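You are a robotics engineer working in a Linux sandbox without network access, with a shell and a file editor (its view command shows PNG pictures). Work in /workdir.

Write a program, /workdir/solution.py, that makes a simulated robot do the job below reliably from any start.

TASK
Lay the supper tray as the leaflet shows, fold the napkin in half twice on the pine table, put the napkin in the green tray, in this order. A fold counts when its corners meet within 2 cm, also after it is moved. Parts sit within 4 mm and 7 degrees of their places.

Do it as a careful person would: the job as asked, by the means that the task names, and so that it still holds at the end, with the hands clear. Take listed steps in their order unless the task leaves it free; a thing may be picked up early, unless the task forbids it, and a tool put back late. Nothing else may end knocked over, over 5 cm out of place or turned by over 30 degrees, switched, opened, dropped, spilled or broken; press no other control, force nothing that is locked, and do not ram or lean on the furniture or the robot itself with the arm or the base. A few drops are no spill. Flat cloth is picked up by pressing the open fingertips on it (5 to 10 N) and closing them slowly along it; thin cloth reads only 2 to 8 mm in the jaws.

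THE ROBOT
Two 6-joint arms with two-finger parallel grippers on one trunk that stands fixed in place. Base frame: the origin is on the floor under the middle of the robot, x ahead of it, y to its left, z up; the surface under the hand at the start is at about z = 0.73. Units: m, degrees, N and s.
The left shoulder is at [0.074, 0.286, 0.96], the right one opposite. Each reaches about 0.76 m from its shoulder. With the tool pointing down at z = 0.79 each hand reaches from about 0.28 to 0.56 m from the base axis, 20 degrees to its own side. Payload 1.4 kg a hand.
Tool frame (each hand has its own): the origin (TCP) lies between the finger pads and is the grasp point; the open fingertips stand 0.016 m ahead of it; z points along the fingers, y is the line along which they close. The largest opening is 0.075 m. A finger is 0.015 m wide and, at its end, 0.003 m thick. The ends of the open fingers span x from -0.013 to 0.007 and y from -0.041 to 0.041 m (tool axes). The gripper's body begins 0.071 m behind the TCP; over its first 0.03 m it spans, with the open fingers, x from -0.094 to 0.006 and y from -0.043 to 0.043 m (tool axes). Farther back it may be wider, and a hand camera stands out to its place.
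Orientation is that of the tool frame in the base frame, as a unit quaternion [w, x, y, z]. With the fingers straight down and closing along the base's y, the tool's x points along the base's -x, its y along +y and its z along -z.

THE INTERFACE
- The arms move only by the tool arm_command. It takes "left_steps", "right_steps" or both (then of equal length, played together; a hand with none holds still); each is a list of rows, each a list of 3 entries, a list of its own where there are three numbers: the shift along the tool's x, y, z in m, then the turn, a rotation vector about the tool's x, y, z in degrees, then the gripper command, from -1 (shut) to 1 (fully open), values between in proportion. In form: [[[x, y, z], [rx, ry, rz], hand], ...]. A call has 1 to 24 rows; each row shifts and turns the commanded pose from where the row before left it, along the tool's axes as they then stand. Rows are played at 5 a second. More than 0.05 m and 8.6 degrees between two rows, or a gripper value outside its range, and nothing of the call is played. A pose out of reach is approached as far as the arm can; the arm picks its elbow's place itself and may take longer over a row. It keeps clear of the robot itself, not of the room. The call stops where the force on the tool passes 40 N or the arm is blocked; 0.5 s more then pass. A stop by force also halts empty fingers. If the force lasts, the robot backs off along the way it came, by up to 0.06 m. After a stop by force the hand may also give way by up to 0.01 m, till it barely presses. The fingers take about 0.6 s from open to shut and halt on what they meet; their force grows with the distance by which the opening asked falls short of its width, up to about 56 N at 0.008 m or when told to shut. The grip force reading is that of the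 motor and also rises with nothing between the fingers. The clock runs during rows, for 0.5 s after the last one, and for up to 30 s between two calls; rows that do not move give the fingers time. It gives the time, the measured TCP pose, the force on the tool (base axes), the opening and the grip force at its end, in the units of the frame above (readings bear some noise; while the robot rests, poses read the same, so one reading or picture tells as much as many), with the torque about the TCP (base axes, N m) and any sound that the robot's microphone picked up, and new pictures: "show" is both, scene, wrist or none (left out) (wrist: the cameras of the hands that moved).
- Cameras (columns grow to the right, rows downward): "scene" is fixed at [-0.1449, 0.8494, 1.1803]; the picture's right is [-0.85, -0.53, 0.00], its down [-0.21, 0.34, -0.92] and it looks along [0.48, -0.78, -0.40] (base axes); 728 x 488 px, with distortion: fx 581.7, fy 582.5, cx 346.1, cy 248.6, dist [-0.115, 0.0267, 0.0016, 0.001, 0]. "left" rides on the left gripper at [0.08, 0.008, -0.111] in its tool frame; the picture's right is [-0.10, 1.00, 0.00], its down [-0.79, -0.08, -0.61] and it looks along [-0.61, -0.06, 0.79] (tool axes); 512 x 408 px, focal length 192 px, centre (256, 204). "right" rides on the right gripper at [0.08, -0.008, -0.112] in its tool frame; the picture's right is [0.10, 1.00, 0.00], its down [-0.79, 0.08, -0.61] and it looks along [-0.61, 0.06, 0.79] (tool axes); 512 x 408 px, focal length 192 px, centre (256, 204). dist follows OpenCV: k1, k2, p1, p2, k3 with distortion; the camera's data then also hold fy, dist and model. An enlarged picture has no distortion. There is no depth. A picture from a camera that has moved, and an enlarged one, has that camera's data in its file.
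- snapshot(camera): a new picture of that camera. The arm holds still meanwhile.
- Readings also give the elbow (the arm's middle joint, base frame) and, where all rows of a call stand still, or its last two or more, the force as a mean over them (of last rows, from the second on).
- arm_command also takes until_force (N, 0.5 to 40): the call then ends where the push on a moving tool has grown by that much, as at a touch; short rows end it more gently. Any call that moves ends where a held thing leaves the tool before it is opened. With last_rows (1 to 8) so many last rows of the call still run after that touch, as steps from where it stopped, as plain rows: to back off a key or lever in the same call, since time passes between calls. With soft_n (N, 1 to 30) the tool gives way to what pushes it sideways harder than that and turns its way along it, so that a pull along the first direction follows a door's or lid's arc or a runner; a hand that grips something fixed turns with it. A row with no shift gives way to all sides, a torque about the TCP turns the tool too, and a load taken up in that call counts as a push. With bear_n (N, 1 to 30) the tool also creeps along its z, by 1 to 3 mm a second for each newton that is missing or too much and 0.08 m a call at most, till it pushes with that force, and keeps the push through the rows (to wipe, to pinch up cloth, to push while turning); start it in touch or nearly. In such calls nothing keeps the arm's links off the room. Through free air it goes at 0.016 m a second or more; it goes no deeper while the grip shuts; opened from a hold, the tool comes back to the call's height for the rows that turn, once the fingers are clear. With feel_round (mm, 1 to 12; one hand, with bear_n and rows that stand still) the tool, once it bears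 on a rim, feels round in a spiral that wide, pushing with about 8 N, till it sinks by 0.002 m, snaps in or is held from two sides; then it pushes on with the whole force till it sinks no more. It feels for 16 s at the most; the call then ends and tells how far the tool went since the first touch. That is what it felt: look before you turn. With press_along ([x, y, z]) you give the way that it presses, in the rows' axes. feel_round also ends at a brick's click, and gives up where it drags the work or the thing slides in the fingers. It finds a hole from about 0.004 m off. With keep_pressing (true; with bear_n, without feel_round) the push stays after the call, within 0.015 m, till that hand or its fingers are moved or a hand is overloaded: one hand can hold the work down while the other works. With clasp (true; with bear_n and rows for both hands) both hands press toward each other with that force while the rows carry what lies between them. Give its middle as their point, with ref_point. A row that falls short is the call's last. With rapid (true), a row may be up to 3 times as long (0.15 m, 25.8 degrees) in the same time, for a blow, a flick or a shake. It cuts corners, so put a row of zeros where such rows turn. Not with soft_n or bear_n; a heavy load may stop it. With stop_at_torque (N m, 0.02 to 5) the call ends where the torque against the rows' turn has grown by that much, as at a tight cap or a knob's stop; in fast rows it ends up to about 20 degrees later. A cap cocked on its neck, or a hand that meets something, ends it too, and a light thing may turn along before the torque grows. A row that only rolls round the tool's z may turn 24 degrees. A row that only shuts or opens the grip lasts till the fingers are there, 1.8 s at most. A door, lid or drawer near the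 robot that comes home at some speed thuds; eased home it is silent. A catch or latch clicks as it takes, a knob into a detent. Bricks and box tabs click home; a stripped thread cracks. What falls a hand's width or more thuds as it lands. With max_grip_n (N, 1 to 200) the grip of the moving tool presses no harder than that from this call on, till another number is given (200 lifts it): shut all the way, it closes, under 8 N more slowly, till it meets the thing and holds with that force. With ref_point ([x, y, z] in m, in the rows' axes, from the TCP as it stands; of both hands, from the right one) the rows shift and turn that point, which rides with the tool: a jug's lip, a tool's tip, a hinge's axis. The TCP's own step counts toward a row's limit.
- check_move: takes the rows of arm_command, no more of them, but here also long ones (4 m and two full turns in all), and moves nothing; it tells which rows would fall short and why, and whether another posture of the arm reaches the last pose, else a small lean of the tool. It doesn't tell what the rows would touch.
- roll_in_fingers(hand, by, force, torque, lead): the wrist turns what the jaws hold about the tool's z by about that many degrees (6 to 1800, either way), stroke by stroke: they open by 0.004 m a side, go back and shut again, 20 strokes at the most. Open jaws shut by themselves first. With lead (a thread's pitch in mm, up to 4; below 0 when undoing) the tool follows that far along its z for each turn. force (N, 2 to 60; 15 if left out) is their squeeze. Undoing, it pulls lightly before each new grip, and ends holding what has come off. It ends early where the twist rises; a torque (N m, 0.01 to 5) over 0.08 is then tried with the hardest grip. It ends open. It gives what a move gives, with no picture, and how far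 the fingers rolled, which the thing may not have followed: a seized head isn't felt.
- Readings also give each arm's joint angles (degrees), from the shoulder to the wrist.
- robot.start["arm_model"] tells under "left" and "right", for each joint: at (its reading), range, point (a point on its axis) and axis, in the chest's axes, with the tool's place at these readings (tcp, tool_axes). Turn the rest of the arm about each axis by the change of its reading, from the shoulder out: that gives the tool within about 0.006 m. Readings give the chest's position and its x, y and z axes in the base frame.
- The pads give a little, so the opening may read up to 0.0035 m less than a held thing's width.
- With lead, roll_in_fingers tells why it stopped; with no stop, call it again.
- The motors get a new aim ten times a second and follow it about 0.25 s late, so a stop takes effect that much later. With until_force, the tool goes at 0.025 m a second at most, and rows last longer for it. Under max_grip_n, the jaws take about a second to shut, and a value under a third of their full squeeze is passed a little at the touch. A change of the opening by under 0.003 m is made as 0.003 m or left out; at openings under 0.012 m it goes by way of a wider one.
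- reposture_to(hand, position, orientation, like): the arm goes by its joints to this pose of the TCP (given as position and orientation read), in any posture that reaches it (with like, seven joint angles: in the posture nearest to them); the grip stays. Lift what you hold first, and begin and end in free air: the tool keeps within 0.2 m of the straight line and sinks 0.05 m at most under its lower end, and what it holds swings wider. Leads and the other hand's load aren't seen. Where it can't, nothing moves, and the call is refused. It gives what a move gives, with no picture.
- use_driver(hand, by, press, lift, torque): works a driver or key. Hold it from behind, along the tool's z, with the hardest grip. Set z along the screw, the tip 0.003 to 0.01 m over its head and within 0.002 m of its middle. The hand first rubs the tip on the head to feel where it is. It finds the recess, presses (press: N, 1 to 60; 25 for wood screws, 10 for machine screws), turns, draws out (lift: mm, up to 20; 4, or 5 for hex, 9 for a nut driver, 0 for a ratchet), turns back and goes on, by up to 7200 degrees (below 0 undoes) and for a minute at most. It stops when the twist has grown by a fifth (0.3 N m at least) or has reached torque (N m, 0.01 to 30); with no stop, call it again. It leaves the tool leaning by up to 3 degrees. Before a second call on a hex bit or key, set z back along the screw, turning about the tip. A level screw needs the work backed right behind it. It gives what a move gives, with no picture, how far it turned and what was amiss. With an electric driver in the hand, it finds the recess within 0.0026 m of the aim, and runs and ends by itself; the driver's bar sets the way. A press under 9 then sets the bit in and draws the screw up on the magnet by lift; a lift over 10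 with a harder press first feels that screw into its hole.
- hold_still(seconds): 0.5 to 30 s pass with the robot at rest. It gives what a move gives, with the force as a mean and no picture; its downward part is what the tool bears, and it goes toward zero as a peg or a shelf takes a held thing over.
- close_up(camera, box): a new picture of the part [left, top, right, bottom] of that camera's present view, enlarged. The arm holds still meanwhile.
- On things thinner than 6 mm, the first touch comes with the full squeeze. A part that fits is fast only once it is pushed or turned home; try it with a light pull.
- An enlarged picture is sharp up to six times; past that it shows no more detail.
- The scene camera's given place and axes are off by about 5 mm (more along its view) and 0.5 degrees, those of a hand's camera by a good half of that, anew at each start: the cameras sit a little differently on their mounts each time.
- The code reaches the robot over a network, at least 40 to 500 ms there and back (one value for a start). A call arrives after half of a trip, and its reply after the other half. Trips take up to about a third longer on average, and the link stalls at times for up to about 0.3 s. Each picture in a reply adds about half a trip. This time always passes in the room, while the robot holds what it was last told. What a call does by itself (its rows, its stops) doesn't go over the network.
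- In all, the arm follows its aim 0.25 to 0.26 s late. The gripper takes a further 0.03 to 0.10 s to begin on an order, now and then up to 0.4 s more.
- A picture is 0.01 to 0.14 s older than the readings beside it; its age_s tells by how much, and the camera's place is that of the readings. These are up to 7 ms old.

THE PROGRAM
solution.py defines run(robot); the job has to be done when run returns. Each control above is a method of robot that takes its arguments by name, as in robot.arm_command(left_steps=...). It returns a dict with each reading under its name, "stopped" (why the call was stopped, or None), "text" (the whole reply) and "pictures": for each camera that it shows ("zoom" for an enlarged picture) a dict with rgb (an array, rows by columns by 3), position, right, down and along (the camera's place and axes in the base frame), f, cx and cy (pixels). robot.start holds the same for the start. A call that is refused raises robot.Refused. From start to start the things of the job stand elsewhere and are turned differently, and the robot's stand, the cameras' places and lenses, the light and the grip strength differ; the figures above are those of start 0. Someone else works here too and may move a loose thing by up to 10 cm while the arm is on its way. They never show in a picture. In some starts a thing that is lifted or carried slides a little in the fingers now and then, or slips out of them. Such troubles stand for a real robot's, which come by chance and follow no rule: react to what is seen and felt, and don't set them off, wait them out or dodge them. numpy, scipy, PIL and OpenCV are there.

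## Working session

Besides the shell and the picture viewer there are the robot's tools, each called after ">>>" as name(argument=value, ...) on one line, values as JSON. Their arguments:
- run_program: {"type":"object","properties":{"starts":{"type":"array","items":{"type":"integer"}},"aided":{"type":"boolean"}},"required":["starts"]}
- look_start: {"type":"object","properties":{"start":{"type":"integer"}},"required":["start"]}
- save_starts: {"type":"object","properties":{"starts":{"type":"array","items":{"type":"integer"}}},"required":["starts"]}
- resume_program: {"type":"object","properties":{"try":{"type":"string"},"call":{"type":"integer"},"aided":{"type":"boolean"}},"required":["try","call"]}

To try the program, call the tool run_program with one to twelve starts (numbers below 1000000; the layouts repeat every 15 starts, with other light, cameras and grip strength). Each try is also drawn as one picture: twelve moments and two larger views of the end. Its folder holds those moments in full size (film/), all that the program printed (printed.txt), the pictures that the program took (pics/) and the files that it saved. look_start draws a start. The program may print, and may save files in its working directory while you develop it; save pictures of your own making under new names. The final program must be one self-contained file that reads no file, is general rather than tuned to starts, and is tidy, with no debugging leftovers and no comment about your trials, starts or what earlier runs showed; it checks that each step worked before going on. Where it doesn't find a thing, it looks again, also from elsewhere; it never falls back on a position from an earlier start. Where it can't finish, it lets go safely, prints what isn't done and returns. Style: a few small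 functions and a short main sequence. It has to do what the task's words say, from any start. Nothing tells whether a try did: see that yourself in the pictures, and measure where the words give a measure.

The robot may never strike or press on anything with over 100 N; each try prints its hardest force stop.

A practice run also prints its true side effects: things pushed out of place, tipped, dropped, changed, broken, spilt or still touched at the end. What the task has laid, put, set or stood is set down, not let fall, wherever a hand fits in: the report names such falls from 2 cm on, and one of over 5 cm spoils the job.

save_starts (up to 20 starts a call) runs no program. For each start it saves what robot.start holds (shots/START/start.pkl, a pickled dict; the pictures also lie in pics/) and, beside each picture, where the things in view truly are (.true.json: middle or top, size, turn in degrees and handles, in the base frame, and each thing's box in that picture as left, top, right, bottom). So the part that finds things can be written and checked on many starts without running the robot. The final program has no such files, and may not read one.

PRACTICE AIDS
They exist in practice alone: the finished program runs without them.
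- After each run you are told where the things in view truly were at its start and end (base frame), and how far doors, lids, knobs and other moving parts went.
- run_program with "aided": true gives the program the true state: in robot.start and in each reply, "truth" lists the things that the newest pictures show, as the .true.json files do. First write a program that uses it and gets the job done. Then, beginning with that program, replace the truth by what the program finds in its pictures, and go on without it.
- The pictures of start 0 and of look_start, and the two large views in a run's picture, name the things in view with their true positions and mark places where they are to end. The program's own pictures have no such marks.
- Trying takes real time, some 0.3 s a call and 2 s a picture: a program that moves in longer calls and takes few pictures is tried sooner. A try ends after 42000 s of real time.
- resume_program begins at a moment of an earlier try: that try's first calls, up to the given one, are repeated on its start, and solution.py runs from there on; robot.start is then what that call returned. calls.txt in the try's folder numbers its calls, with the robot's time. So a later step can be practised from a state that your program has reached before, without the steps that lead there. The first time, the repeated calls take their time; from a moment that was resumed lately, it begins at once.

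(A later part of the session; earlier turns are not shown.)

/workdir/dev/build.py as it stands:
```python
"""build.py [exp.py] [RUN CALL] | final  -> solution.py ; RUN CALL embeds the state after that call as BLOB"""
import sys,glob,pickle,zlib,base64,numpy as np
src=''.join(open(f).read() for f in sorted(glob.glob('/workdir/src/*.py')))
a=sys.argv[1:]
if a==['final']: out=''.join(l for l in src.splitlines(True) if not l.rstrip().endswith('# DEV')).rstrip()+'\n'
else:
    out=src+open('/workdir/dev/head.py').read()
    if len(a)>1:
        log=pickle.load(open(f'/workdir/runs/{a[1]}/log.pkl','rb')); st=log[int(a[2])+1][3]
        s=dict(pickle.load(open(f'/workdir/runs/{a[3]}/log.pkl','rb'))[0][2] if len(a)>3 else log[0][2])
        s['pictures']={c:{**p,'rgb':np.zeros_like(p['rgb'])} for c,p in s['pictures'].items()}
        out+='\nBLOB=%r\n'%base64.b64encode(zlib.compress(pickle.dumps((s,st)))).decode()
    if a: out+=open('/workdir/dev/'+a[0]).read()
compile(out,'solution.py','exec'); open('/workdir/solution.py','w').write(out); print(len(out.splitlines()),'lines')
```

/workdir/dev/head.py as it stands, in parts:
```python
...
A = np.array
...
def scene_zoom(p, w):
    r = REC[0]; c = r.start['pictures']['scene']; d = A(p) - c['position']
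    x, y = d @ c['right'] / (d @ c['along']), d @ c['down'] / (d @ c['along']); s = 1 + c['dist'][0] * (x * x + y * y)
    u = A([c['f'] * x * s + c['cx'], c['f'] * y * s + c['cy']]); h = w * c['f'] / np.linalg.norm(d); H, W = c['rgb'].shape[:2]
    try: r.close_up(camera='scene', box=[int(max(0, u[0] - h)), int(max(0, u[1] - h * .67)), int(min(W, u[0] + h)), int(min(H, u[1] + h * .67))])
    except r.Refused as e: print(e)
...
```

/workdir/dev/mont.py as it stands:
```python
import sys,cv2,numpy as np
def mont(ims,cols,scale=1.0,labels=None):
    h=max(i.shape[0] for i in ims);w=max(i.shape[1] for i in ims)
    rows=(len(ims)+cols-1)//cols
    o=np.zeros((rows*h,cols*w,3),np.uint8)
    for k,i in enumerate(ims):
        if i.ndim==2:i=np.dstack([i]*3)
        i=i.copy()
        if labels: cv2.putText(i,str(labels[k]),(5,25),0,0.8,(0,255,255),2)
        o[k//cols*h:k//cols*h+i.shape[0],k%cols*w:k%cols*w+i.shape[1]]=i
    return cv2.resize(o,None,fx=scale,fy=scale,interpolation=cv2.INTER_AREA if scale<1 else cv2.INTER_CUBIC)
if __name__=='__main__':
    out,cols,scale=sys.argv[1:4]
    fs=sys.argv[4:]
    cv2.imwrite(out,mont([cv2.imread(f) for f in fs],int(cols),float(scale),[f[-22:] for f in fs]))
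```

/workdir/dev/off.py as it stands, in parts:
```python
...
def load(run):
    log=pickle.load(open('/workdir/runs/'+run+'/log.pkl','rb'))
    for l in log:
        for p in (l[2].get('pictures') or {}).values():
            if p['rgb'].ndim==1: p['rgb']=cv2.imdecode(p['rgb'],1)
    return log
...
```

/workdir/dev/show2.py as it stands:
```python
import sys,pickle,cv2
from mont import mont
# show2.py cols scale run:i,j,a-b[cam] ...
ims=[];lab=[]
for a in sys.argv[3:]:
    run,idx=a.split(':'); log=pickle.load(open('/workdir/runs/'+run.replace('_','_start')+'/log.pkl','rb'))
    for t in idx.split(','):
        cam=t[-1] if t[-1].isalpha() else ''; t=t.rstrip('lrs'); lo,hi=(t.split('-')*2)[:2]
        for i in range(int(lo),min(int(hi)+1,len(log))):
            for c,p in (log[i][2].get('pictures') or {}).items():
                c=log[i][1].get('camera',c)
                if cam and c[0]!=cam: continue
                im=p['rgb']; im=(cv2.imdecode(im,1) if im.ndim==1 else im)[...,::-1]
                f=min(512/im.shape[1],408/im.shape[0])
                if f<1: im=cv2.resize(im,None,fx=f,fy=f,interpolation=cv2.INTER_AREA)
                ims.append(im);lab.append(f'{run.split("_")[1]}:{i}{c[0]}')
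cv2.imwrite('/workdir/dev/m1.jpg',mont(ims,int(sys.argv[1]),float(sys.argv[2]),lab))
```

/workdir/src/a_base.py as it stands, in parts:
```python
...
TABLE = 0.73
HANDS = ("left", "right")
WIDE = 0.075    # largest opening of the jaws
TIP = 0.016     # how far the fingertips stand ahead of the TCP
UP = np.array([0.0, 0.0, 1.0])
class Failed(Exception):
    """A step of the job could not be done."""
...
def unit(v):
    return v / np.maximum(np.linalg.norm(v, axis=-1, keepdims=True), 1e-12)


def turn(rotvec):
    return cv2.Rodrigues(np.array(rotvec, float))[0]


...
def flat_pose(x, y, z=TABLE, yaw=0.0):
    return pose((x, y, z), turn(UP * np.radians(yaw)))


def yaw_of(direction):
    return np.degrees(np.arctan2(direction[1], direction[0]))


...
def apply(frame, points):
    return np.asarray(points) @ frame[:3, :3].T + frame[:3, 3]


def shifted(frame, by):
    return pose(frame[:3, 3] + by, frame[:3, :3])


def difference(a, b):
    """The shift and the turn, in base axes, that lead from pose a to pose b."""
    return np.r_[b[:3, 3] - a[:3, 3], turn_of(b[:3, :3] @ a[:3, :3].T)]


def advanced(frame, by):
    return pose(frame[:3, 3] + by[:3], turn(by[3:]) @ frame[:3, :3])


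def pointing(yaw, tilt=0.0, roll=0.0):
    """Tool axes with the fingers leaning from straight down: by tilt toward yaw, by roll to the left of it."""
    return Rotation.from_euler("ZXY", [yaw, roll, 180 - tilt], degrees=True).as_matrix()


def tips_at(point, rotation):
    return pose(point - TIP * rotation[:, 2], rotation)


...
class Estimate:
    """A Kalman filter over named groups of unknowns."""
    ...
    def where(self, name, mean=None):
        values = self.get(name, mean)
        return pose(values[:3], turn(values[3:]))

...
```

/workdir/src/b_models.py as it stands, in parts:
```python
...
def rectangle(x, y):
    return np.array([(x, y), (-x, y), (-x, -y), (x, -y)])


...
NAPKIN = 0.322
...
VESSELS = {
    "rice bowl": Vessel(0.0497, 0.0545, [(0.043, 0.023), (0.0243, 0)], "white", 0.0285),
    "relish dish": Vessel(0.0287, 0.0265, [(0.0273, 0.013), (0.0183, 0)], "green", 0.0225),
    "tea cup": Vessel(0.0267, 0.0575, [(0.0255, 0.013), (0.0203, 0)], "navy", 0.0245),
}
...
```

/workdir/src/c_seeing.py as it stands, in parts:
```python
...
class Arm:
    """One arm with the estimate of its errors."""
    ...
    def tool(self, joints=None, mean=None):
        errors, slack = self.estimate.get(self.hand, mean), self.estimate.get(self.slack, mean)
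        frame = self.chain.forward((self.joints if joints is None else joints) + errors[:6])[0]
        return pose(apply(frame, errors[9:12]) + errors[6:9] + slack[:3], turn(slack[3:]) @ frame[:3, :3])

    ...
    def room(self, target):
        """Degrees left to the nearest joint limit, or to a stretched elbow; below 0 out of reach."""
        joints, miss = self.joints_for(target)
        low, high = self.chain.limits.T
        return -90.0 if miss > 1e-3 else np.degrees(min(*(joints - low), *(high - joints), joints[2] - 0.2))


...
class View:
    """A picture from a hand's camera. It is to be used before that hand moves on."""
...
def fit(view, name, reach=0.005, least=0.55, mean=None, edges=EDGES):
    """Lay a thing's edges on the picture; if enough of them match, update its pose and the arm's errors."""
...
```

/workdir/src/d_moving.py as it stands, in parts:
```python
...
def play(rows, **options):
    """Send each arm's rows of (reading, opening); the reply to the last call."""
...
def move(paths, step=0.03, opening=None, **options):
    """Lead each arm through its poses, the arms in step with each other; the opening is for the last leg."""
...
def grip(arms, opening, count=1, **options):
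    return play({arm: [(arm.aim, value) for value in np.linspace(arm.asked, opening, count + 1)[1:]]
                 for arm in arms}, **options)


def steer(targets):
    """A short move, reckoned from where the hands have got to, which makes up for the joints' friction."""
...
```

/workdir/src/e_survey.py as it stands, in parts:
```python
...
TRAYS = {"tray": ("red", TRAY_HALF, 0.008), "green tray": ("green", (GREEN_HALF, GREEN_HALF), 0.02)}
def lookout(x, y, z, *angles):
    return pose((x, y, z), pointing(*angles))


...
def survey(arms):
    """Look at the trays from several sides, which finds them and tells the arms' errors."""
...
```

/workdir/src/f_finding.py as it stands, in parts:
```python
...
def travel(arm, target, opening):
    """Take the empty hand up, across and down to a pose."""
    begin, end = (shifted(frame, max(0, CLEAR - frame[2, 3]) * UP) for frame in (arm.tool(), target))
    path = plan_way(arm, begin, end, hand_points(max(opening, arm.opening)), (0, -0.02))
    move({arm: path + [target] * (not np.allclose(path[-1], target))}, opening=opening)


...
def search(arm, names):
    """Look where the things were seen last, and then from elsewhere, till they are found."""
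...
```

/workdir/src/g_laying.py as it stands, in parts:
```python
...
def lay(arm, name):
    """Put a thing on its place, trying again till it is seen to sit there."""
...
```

```bash
cd /workdir; for d in runs/013_*; do echo == $d; grep -E "LAY|HELD|napkin|Failed:|^x0|^p0|^touch|^tilt" $d/out.txt | cut -c1-200; done;  python3 dev/show2.py 5 0.75 013_30:58-119
```

```text
== runs/013_start30
  napkin  [[0.693, -0.151, 0.731], [0.698, 0.172, 0.731], [0.376, 0.184, 0.731], [0.37, -0.138, 0.731]] 0.733 1.0 d [323, 322, 323, 322, 461, 451]
LAY 0 0.036 0 0.04 0 0.04
touch [-0.1 -2.3  4.4] [-0.1 -0.2 -0.3]
touch [-0.8  1.   2.2] [-0.4  0.2 -0.2]
HELD [2.1, 1.8]
  napkin hang [[0.423, -0.163, 0.732], [0.405, 0.159, 0.731], [0.411, 0.163, 1.024], [0.406, -0.144, 1.023]] 1.038 0.09 d [292, 293, 323, 307, 438, 421]
  napkin turn [[0.421, -0.165, 0.731], [0.413, 0.157, 0.731], [0.607, 0.16, 0.868], [0.596, -0.144, 0.863]] 0.882 0.65 d [220, 238, 322, 304, 399, 376]
x0 0.4464240582150311 0.005528387727487594 [ 0.4195 -0.0023  0.73  ] [ 0.9996  0.029  -0.    ]
  napkin down [[0.418, -0.166, 0.731], [0.417, 0.157, 0.731], [0.455, 0.158, 0.736], [0.452, -0.155, 0.738]] 0.753 0.52 d [36, 38, 323, 313, 326, 314]
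  napkin FOLD1 [[0.418, -0.166, 0.731], [0.417, 0.157, 0.731], [0.446, 0.157, 0.732], [0.45, -0.158, 0.732]] 0.748 0.52 d [33, 29, 323, 315, 324, 317]
tilt 25
touch [-0.2 -1.1  4.8] [-0.2  0.6 -0.3]
HELD [1.8]
  napkin hang [[0.489, -0.215, 0.83], [0.423, -0.077, 0.731], [0.409, -0.137, 0.742], [0.43, -0.155, 0.999]] 1.032 0.16 d [189, 63, 182, 258, 142, 279]
  napkin turn [[0.445, -0.078, 0.743], [0.423, -0.078, 0.731], [0.397, -0.119, 0.734], [0.427, 0.035, 0.842]] 0.871 0.28 d [151, 49, 25, 190, 64, 158]
p0 [ 0.4764 -0.1045  0.73  ] [0. 1. 0.]
p0 [ 0.4909 -0.0969  0.73  ] [-0.0662  0.9978  0.    ]
  napkin down [[0.442, -0.084, 0.741], [0.424, -0.079, 0.731], [0.397, -0.119, 0.734], [0.462, -0.063, 0.736]] 0.791 0.25 d [29, 48, 21, 86, 57, 42]
  napkin FOLD2 [[0.442, -0.083, 0.743], [0.424, -0.079, 0.731], [0.396, -0.119, 0.734], [0.458, -0.066, 0.737]] 0.791 0.25 d [24, 49, 22, 82, 59, 37]
tilt 25
touch [ 2.1 -0.8  7.3] [0.2 0.3 0.2]
HELD [0.0]
<run_path>.Failed: empty
== runs/013_start35
  napkin  [[0.734, -0.143, 0.731], [0.727, 0.179, 0.731], [0.404, 0.177, 0.731], [0.412, -0.144, 0.731]] 0.733 1.0 d [322, 323, 322, 321, 460, 451]
LAY 5 0.044 0 0.045 1 0.045
touch [ 0.1 -0.3  4.3] [ 0.1  0.3 -0.2]
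touch [-0.5  2.   1.9] [-0.  -0.1  0.1]
HELD [1.9, 1.9]
  napkin hang [[0.496, -0.178, 0.731], [0.499, 0.133, 0.731], [0.461, 0.144, 1.013], [0.456, -0.165, 1.013]] 1.028 0.13 d [285, 285, 311, 309, 429, 413]
  napkin turn [[0.469, -0.171, 0.731], [0.507, 0.137, 0.731], [0.666, 0.141, 0.868], [0.652, -0.161, 0.86]] 0.882 0.63 d [224, 210, 310, 302, 394, 356]
x0 0.4944297148000362 -0.01150967688545751 [ 0.4902 -0.0157  0.73  ] [ 0.9922 -0.1247  0.    ]
  napkin down [[0.469, -0.175, 0.731], [0.484, 0.144, 0.731], [0.556, 0.136, 0.746], [0.511, -0.176, 0.734]] 0.758 0.53 d [42, 74, 319, 315, 323, 321]
  napkin FOLD1 [[0.469, -0.175, 0.731], [0.484, 0.144, 0.731], [0.547, 0.134, 0.732], [0.51, -0.177, 0.731]] 0.748 0.54 d [41, 64, 319, 313, 319, 322]
tilt 10
touch [-1.8 -0.9  2.4] [-0.1  1.   0.1]
<run_path>.Failed: a pose is out of reach
== runs/013_start37
  napkin  [[0.673, -0.132, 0.731], [0.672, 0.191, 0.731], [0.351, 0.195, 0.735], [0.35, -0.124, 0.731]] 0.742 1.0 d [323, 321, 323, 319, 459, 450]
LAY 7 0.036 25 0.04 1 0.05
touch [-0.9 -1.1  5. ] [ 0.3 -0.1 -0. ]
touch [-0.8  2.1  3.8] [-0.5  0.1 -0.1]
HELD [1.9, 1.9]
  napkin hang [[0.475, -0.148, 0.731], [0.483, 0.162, 0.732], [0.456, 0.17, 1.014], [0.459, -0.137, 1.018]] 1.033 0.13 d [288, 283, 310, 307, 426, 414]
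  napkin turn [[0.469, -0.151, 0.731], [0.472, 0.171, 0.731], [0.652, 0.166, 0.86], [0.654, -0.138, 0.865]] 0.881 0.65 d [229, 222, 322, 304, 388, 383]
x0 0.4945383823125993 0.012738577704452858 [0.4677 0.0098 0.73  ] [ 1.      0.0056 -0.    ]
  napkin down [[0.469, -0.152, 0.731], [0.471, 0.171, 0.731], [0.507, 0.167, 0.741], [0.504, -0.141, 0.742]] 0.759 0.52 d [38, 38, 323, 308, 321, 314]
  napkin FOLD1 [[0.469, -0.152, 0.731], [0.471, 0.171, 0.731], [0.493, 0.168, 0.732], [0.498, -0.144, 0.732]] 0.748 0.52 d [30, 22, 323, 312, 321, 316]
tilt 10
touch [-1.9 -0.8  5. ] [-0.3  0.7  0.3]
<run_path>.Failed: a pose is out of reach
== runs/013_start38
  napkin  [[0.653, -0.145, 0.731], [0.654, 0.178, 0.731], [0.331, 0.186, 0.731], [0.33, -0.137, 0.731]] 0.735 1.0 d [323, 323, 323, 323, 462, 452]
LAY 8 0.044 25 0.045 0 0.04
touch [-1.7  1.3  3.8] [0.4 0.1 0.2]
touch [1.8 0.5 0.7] [-0.1 -0.1  0.2]
HELD [1.9, 2.0]
  napkin hang [[0.418, -0.149, 0.731], [0.42, 0.163, 0.731], [0.382, 0.171, 1.014], [0.383, -0.132, 1.014]] 1.029 0.14 d [286, 286, 312, 303, 429, 410]
  napkin turn [[0.399, -0.152, 0.731], [0.417, 0.162, 0.731], [0.581, 0.171, 0.859], [0.576, -0.133, 0.857]] 0.874 0.66 d [218, 208, 315, 304, 392, 358]
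x0 0.42 0.011788157601088589 [0.4055 0.0007 0.73  ] [ 0.9988 -0.049   0.    ]
  napkin down [[0.397, -0.152, 0.731], [0.417, 0.162, 0.731], [0.461, 0.157, 0.743], [0.438, -0.149, 0.742]] 0.758 0.54 d [43, 46, 315, 307, 316, 312]
  napkin FOLD1 [[0.395, -0.152, 0.731], [0.417, 0.162, 0.731], [0.448, 0.159, 0.733], [0.434, -0.151, 0.732]] 0.748 0.55 d [39, 31, 315, 310, 315, 313]
tilt 25
touch [ 0.2 -1.4  3.1] [-0.5  0.5  0.2]
HELD [2.9]
  napkin hang [[0.432, -0.157, 0.946], [0.351, -0.1, 0.731], [0.385, -0.091, 0.731], [0.413, -0.162, 1.008]] 1.028 0.12 d [65, 35, 237, 287, 230, 291]
  napkin turn [[0.399, 0.026, 0.786], [0.352, -0.101, 0.731], [0.382, -0.095, 0.731], [0.408, 0.027, 0.854]] 0.871 0.31 d [69, 31, 146, 175, 134, 186]
p0 [ 0.45   -0.0982  0.73  ] [0. 1. 0.]
p0 [ 0.4434 -0.1027  0.73  ] [0.0188 0.9998 0.    ]
  napkin down [[0.397, -0.025, 0.743], [0.352, -0.101, 0.731], [0.382, -0.095, 0.731], [0.387, -0.067, 0.736]] 0.78 0.27 d [44, 31, 89, 29, 73, 49]
  napkin FOLD2 [[0.39, -0.026, 0.751], [0.352, -0.101, 0.731], [0.382, -0.095, 0.731], [0.376, -0.06, 0.732]] 0.778 0.27 d [41, 31, 86, 36, 72, 48]
tilt 5
touch [-1.6 -0.3  2.1] [0.2 0.2 0. ]
HELD [0.0]
<run_path>.Failed: empty
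== runs/013_start41
  napkin  [[0.608, -0.129, 0.731], [0.627, 0.193, 0.731], [0.305, 0.218, 0.731], [0.286, -0.104, 0.731]] 0.733 1.0 d [323, 323, 323, 323, 461, 452]
LAY 11 0.04 0 0.04 0 0.05
touch [-0.9 -1.9  7.7] [ 0.1  0.1 -0. ]
touch [ 0.6  0.9 14.3] [ 0.  -0.2 -0.2]
HELD [1.9, 0.0]
<run_path>.Failed: empty
```

View /workdir/dev/m1.jpg

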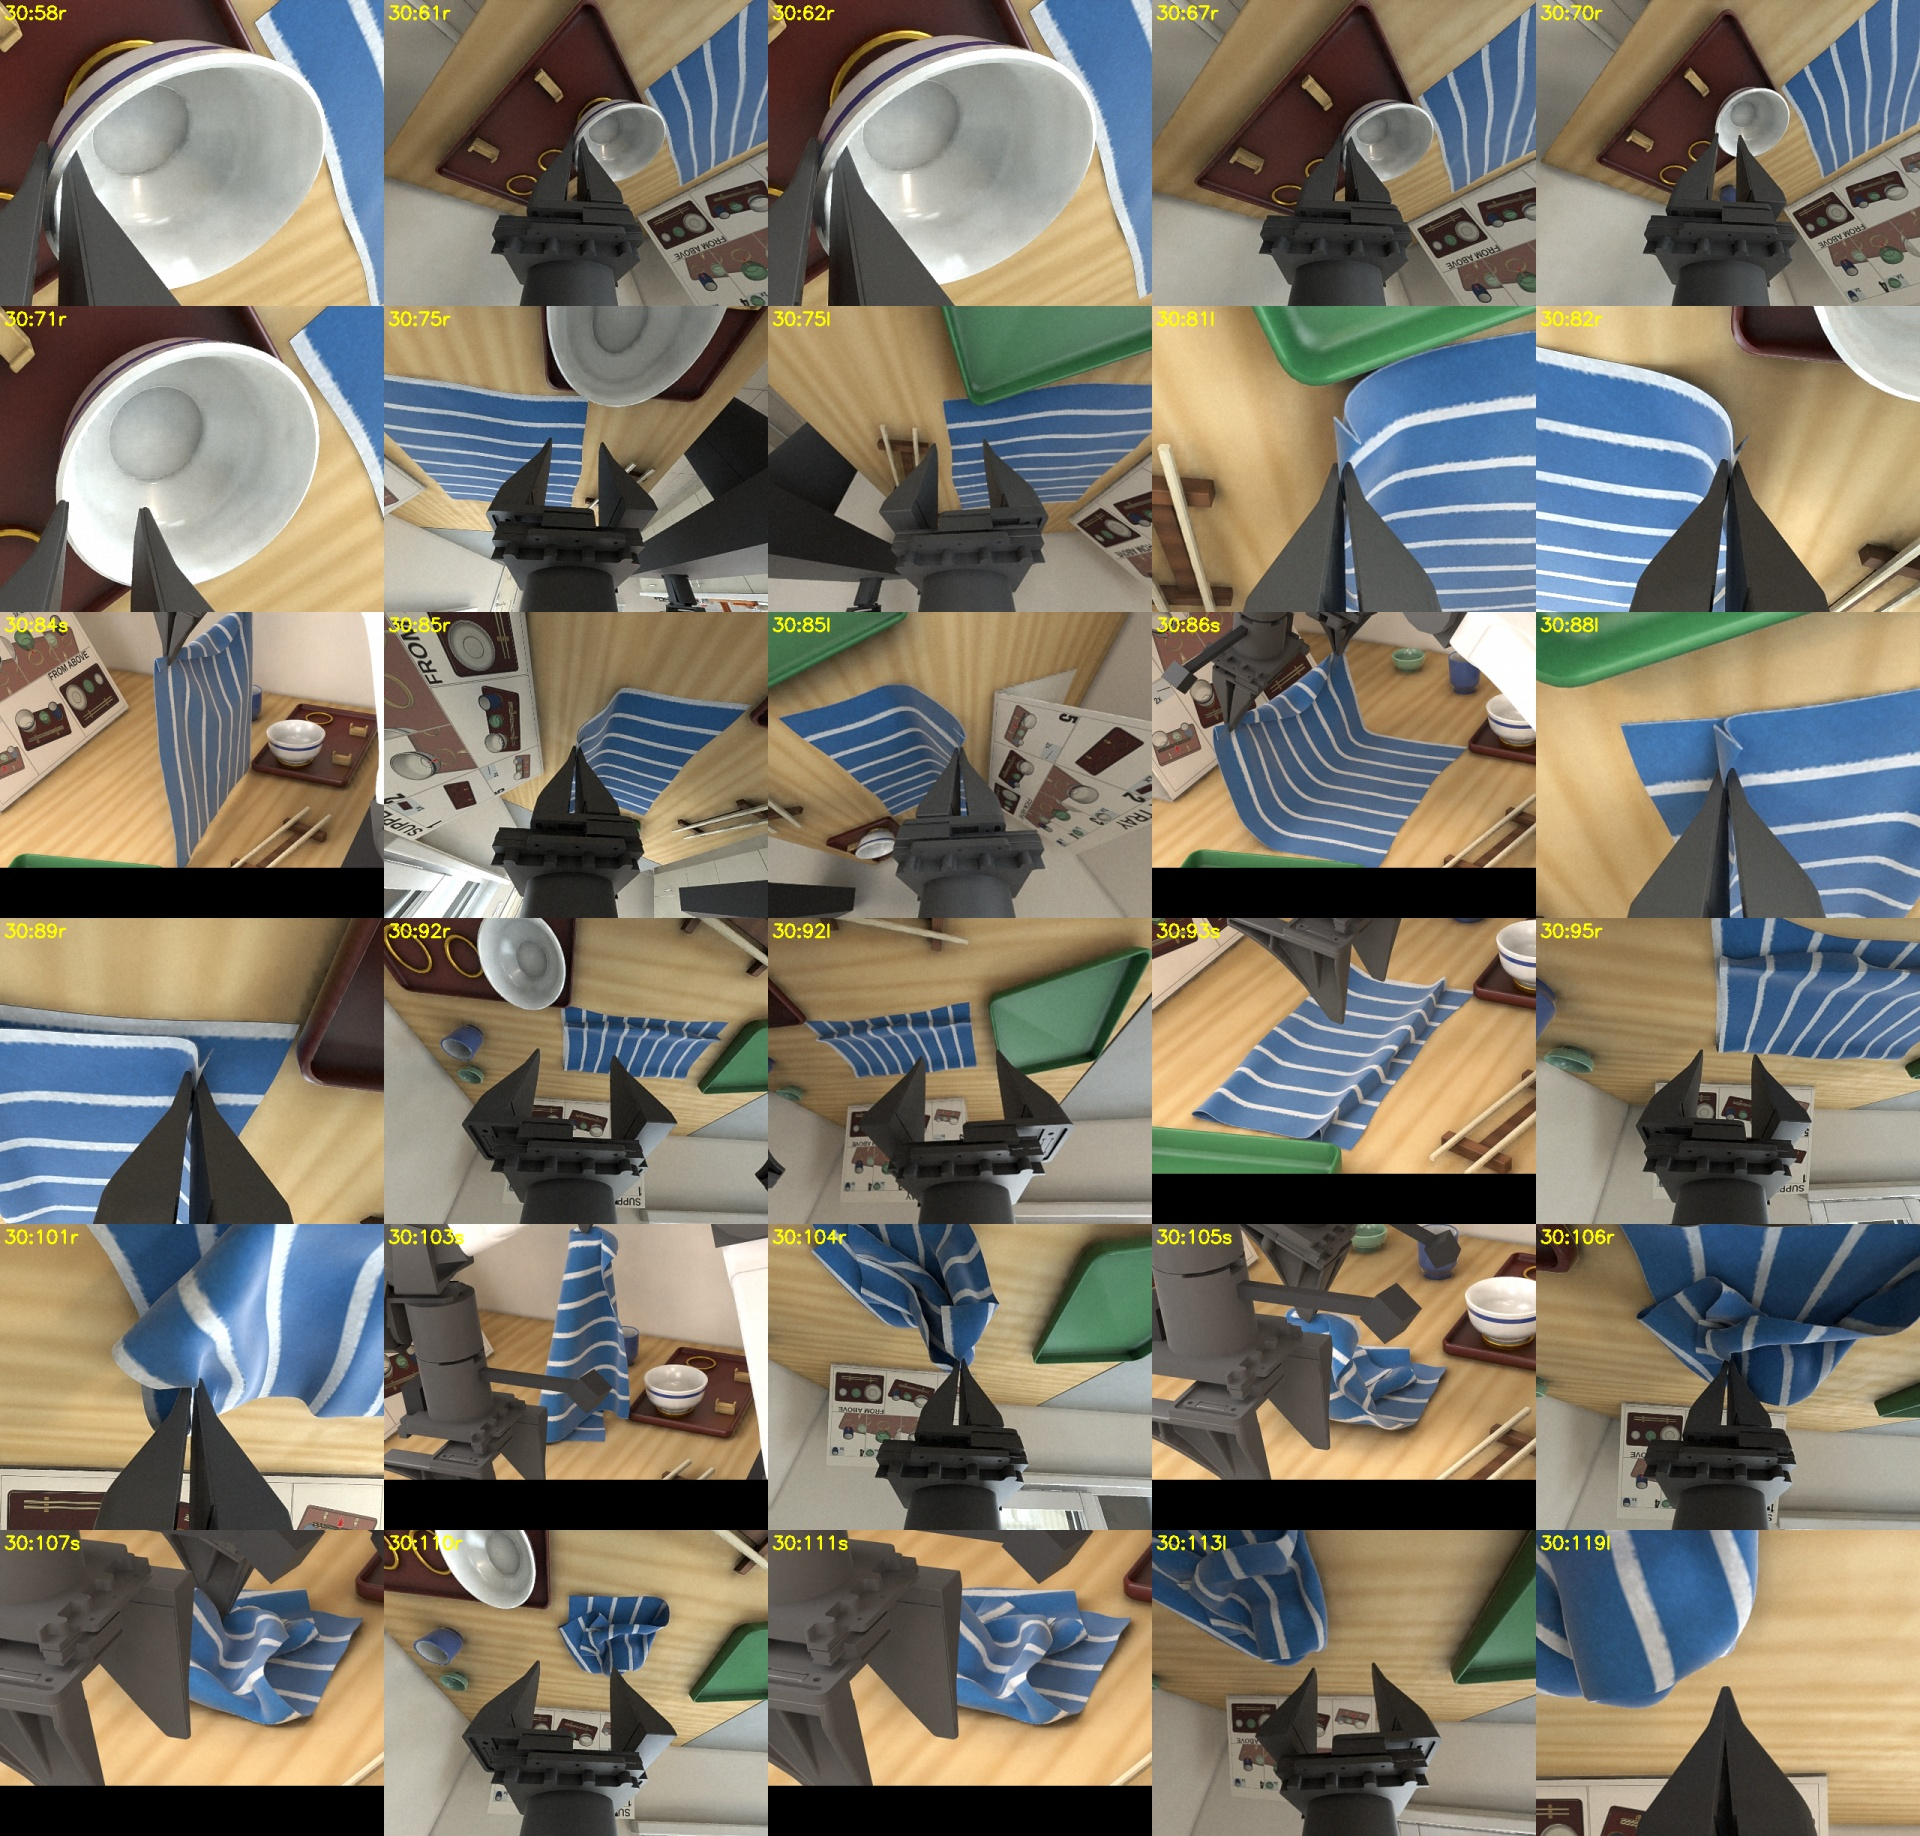

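```bash
cd /workdir
python3 - <<'E'
import pickle
for r in ('013_start30','013_start35','013_start37','013_start38','009_start45','009_start50','012_start52','009_start53'):
    s=pickle.load(open(f'/workdir/runs/{r}/log.pkl','rb'))[0][2]; print(r,s['pictures']['scene']['f'],s['pictures']['scene']['position'])
E
sed -n '/^FOLD1\|napkin FOLD1/,$p' runs/013_start37/out.txt | cut -c1-170 | head -20
```

```text
013_start30 528.4 [0.0198 0.8902 1.3436]
013_start35 616.7 [-0.1846  0.7964  1.1049]
013_start37 599.8 [-0.0712  0.8969  1.1542]
013_start38 376.0 [0.0173 0.0032 1.4818]
009_start45 616.7 [-0.3108  1.1398  1.2934]
009_start50 616.7 [-0.088   0.8882  1.0511]
012_start52 609.4 [-0.059   0.9032  1.1616]
009_start53 570.5 [ 0.2134 -0.3224  1.9319]
  napkin FOLD1 [[0.469, -0.152, 0.731], [0.471, 0.171, 0.731], [0.493, 0.168, 0.732], [0.498, -0.144, 0.732]] 0.748 0.52 d [30, 22, 323, 312, 321, 316]
#67 t=96.0   l9 [0.333 0.361 0.926] F[0.2, -0.7, -0.1] o=74.7 g=0
tilt 10
#68 t=97.7 {'show': 'wrist'}  r5 [ 0.56  -0.125  0.811] F[-4.3, -1.7, 0.3] o=51.8 g=0
#69 t=99.6   r6 [ 0.562 -0.133  0.769] F[-2.4, -0.5, 1.5] o=51.8 g=0
   steer [ 1.5 -2.8  0. ]
#70 t=100.8   r3 [ 0.558 -0.133  0.749] F[-3.3, -0.9, 1.4] o=51.8 g=0
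   steer [-2.  -2.7 -4.8]
#71 t=102.9 {'bear_n': 6, 'max_grip_n': 200}  r7 [ 0.559 -0.131  0.749] F[1.0, 0.9, 3.5] o=51.8 g=0
touch [-1.9 -0.8  5. ] [-0.3  0.7  0.3]
#72 t=104.8 {'bear_n': 6}  r6 [ 0.568 -0.108  0.749] F[-1.2, -1.3, 3.9] o=2.2 g=51
#73 t=106.2 {'bear_n': 6}  r2 [ 0.569 -0.107  0.749] F[-0.1, -0.7, 5.7] o=2.2 g=51
Traceback (most recent call last):
  File "solution.py", line 1020, in run
    try: (globals().get('main') or _run)(rec)
         ~~~~~~~~~~~~~~~~~~~~~~~~~~~~~~~^^^^^
  File "solution.py", line 1091, in main
    scoop({right:(er,-u,R)},s2,thick=.0026)
    ~~~~~^^^^^^^^^^^^^^^^^^^^^^^^^^^^^^^^^^
  File "solution.py", line 1049, in scoop
```

```bash
cd /workdir && cat > dev/e9.py <<'E'
flat=lambda p:A([p[0],p[1],TABLE])
X,Y=np.eye(3)[:2]
def least_tilt(arm,points,yaw,lo=0):
    for tilt in range(lo,51,5):
        if all(arm.room(tips_at(p,pointing(yaw,tilt)))>18 for p in points): return tilt
    raise Failed('no tilt')
def lean(R,d,a): return turn(np.cross(d,UP)*np.radians(a))@R
def leaned(arm,p,R,d,lo=0):
    for a in (*range(lo,61,5),-10,-20,-30,-40):
        t=tips_at(p,lean(R,d,a))
        if arm.room(t)>10: return t
    raise Failed('no lean')
def finger_at(p,R,side,w):
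    """pose with the tip of the finger on that side at p"""
    return tips_at(p-R[:,1]*np.sign(R[:,1]@side)*w/2,R)
def scoop(E,s,m=.012,thick=.0013,F=5,n=8,TH=0):
    arms=list(E); w=s+m
    def P(a,k):
        e,nn,R=E[a]; return finger_at(e+nn*(m-w*k),lean(R,-nn,np.degrees(thick/w)+TH*k**3),nn,w*(1-k))
    x=move({a:[shifted(P(a,0),UP*.05)] for a in arms},opening=w,show='wrist')
    for a in arms:
        v=View(a,x['pictures'][a.hand])
        for nm in TRAYS: fit(v,nm,.007)
    for h in(.025,.01+thick): steer({a:shifted(P(a,0),UP*h) for a in arms})
    o=dict(bear_n=F)
    if len(arms)==1: o['press_along']=(-arms[0].tool()[2,:3]).tolist()
    try: grip(arms,w,7,**o,max_grip_n=200)
    except arms[0].robot.Refused as e: print(e); o=dict(bear_n=F); grip(arms,w,7,**o,max_grip_n=200)
    for a in arms: d=difference(P(a,0),a.tool()); print('touch',(d[:3]*1e3).round(1),np.degrees(d[3:]).round(1))
    for _ in range(3):
        k0=max(0,1-max(a.opening for a in arms)/w)
        x=play({a:[(advanced(a.aim,difference(P(a,k0),P(a,k))),w*(1-k)) for k in np.linspace(k0,1,2+int(n*(1-k0)))[1:]] for a in arms},**o)
        if not x['stopped']: break
    for a in arms: d=difference(P(a,1),a.tool()); print('touch1',(d[:3]*1e3).round(1),np.degrees(d[3:]).round(1))
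    tips(arms)
    move({a:[shifted(a.tool(),UP*.05-E[a][1]*.015)] for a in arms},step=.012)
    print('HELD',[round(a.opening*1e3,1) for a in arms])
    if min(a.opening for a in arms)<.0004: raise Failed('empty')
def tips(aa):
    for a in aa: a.robot.close_up(camera=a.hand,box=[146,90,366,266])
def flip(E,s,thick,lo,nap):
    """E: arm -> (goal point for the edge, direction, rotation)"""
    arms=list(E); r=.161-s
    at=lambda a,b,h,lo=0:leaned(a,E[a][0]-E[a][1]*b+UP*h,E[a][2],E[a][1],lo)
    Rf={a:at(a,-.035,.03,lo)[:3,:3] for a in arms}; print('lean',[round(np.degrees(np.arcsin(Rf[a][:,2]@E[a][1]))) for a in arms])
    pt=lambda a,b,h,w=0:finger_at(E[a][0]-E[a][1]*b+UP*h,Rf[a],-E[a][1],w)
    move({a:[pt(a,s+.06,r*.8),pt(a,s+.02,.05),pt(a,s+.004,thick+.012)] for a in arms},step=.015); tips(arms); nap('down')
    w=.02
    up={a:max(0,-w*(Rf[a][:,2]@E[a][1])) for a in arms}
    move({a:[pt(a,s+.012,thick+.005+up[a],w)] for a in arms},opening=w,step=.006); nap('open')
    move({a:[pt(a,-.008,thick+.005+up[a],w)] for a in arms},step=.008); tips(arms); nap('swept')
    for a in arms: print('tipz',apply(a.tool(),[[0,w/2,TIP],[0,-w/2,TIP]])[:,2]-TABLE)
    move({a:[at(a,0,.06)] for a in arms},step=.015)
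def main(r):
    est=Estimate(); arms=[Arm(r,h,est) for h in HANDS]; r.arms=arms; left,right=arms
    survey(arms)
    V={198:(.036,.04,25,0,.035),-1846:(.036,.036,25,1,.03),-712:(.04,.045,15,0,.045),173:(.04,.04,25,0,.03),-3108:(.044,.045,25,1,.04),-880:(.04,.04,15,0,.025),-590:(.036,.04,25,1,.025),2134:(.036,.036,15,1,.035)}
    s1,s2,TH,side,s3=V[round(r.start['pictures']['scene']['position'][0]*1e4)]; print('LAY',s1,s2,TH,side,s3)
    move({left:[lookout(.33,.4,.93,0,0)]}); search(right,list(VESSELS)); lay(right,'rice bowl')
    travel(right,lookout(.36,-.2,.88,80,10),WIDE); move({left:[lookout(.36,.22,.88,-80,10)]})
    W=est.where('tray')@np.linalg.inv(flat_pose(*r.T['supper tray']['centre'][:2]))
    def nap(tag=''):
        t=r.T['napkin']; C=A(t['own_corners']); print('  napkin',tag,t['own_corners'],t['top_z'],t['lies_open'],'d',[round(np.linalg.norm(C[i]-C[j])*1e3) for i,j in((0,3),(1,2),(0,1),(2,3),(0,2),(1,3))]); return apply(W,C)
    C=nap()
    sg={left:1,right:-1}; IN=.025
    near={left:flat(C[2]),right:flat(C[3])}; u=unit(near[left]-near[right]); nn=np.cross(UP,u)
    scoop({a:(near[a]-sg[a]*u*IN,nn,pointing(yaw_of(-sg[a]*u),10)) for a in arms},s1)
    tray=est.where('tray'); green=est.where('green tray')
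    x1=max(tray[0,3]+.085+.01,.40)+.161; yc=apply(green,np.c_[rectangle(.1,.1),np.zeros(4)])[:,1].min()-.06-.161
    R={a:pointing(-sg[a]*90,10) for a in arms}; half=.161-IN-.001
    at=lambda a,s,h:leaned(a,A([x1-s,yc+sg[a]*half,TABLE+h]),R[a],X)
    L=NAPKIN-s1
    move({a:[leaned(a,apply(a.tool(),[0,0,TIP])+[.03,0,.09],R[a],X),at(a,.08,L-.02),at(a,.02,L+.005)] for a in arms},step=.02); nap('hang')
    move({a:[at(a,.06,L-.02),at(a,.17,L-.15)] for a in arms},step=.015,show='wrist')
    C=nap('turn'); far={left:flat(C[1]),right:flat(C[0])}; u=unit(far[left]-far[right]); d=np.cross(u,UP); mid=(far[left]+far[right])/2; print('x1',x1,yc,mid,d)
    flip({a:(mid+sg[a]*u*half,d,pointing(yaw_of(-sg[a]*u),10)) for a in arms},s1,.0026,0,nap)
    move({a:[lookout(x1-.2,yc+sg[a]*.14,.90,0,10)] for a in arms},opening=WIDE,show='wrist'); scene_zoom(mid-d*.08,.2)
    C=nap('FOLD1')
    move({left:[lookout(.30,.40,.95,0,5)]})
    el,er=flat((C[1]+C[2])/2),flat((C[0]+C[3])/2); u=unit(el-er); d=np.cross(u,UP); el,er=el-d*.075,er-d*.075
    tilt=least_tilt(right,[er+UP*.06+u*.05],yaw_of(d)); R=pointing(yaw_of(d),tilt); print('tilt',tilt)
    scoop({right:(er,-u,R)},s2,m=.015,thick=.0026,TH=TH)
    move({right:[leaned(right,er+u*.09+UP*.085,R,u),leaned(right,er+u*.16+UP*(.165-s2),R,u)]},step=.015,show='wrist'); scene_zoom((el+er)/2+UP*.05,.2); C=nap('half')
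    el=flat((C[1]+C[2])/2)-d*.075
    flip({right:(el,u,R)},s2,.0052,0,nap)
    move({right:[lookout(.42,-.1,.90,0,10)]},opening=WIDE,show='wrist'); scene_zoom(el-u*.08,.14)
    C=nap('FOLD2'); c=flat(C.mean(0))
    move({right:[lookout(.33,-.3,.93,0,0)]})
    e,nn,face=(c-u*.156-d*.078,-u,d) if side else (c-d*.158-u*.078,-d,-u)
    tilt=least_tilt(left,[e-nn*.03+UP*.06,e+nn*.03],yaw_of(face)); R=pointing(yaw_of(face),tilt); print('tilt',tilt)
    scoop({left:(e,nn,R)},s3,m=.018,thick=.005,TH=10 if side else 25)
    L=.16-s3; lo=0 if side else 30
    move({left:[leaned(left,e-nn*.08+UP*(L+.05),R,-nn,lo)]},step=.015); scene_zoom(e+UP*.1,.16); nap('carry')
    g=-green[:3,0]; R=pointing(yaw_of(g)+90,tilt)
    at=lambda s,h:leaned(left,green[:3,3]+g*s+UP*(h+.005),R,-g,25)
    move({left:[at(-.13,L+.05)]},step=.02)
    move({left:[at(-.11,L+.005),at(-.05,L-.015),at(0,.06)]},step=.012); scene_zoom(green[:3,3]+UP*.04,.16); nap('mid')
    move({left:[at(.08-s3,.018)]},step=.012); nap('down')
    grip([left],.02,2); move({left:[at(.10-s3,.06)]},step=.015)
    move({left:[leaned(left,green[:3,3]+[-.03,0,.17],pointing(0),X)]},opening=WIDE,show='wrist'); scene_zoom(green[:3,3],.14); nap('TRAY')
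E
python3 dev/build.py e9.py
```

```text
1122 lines
```

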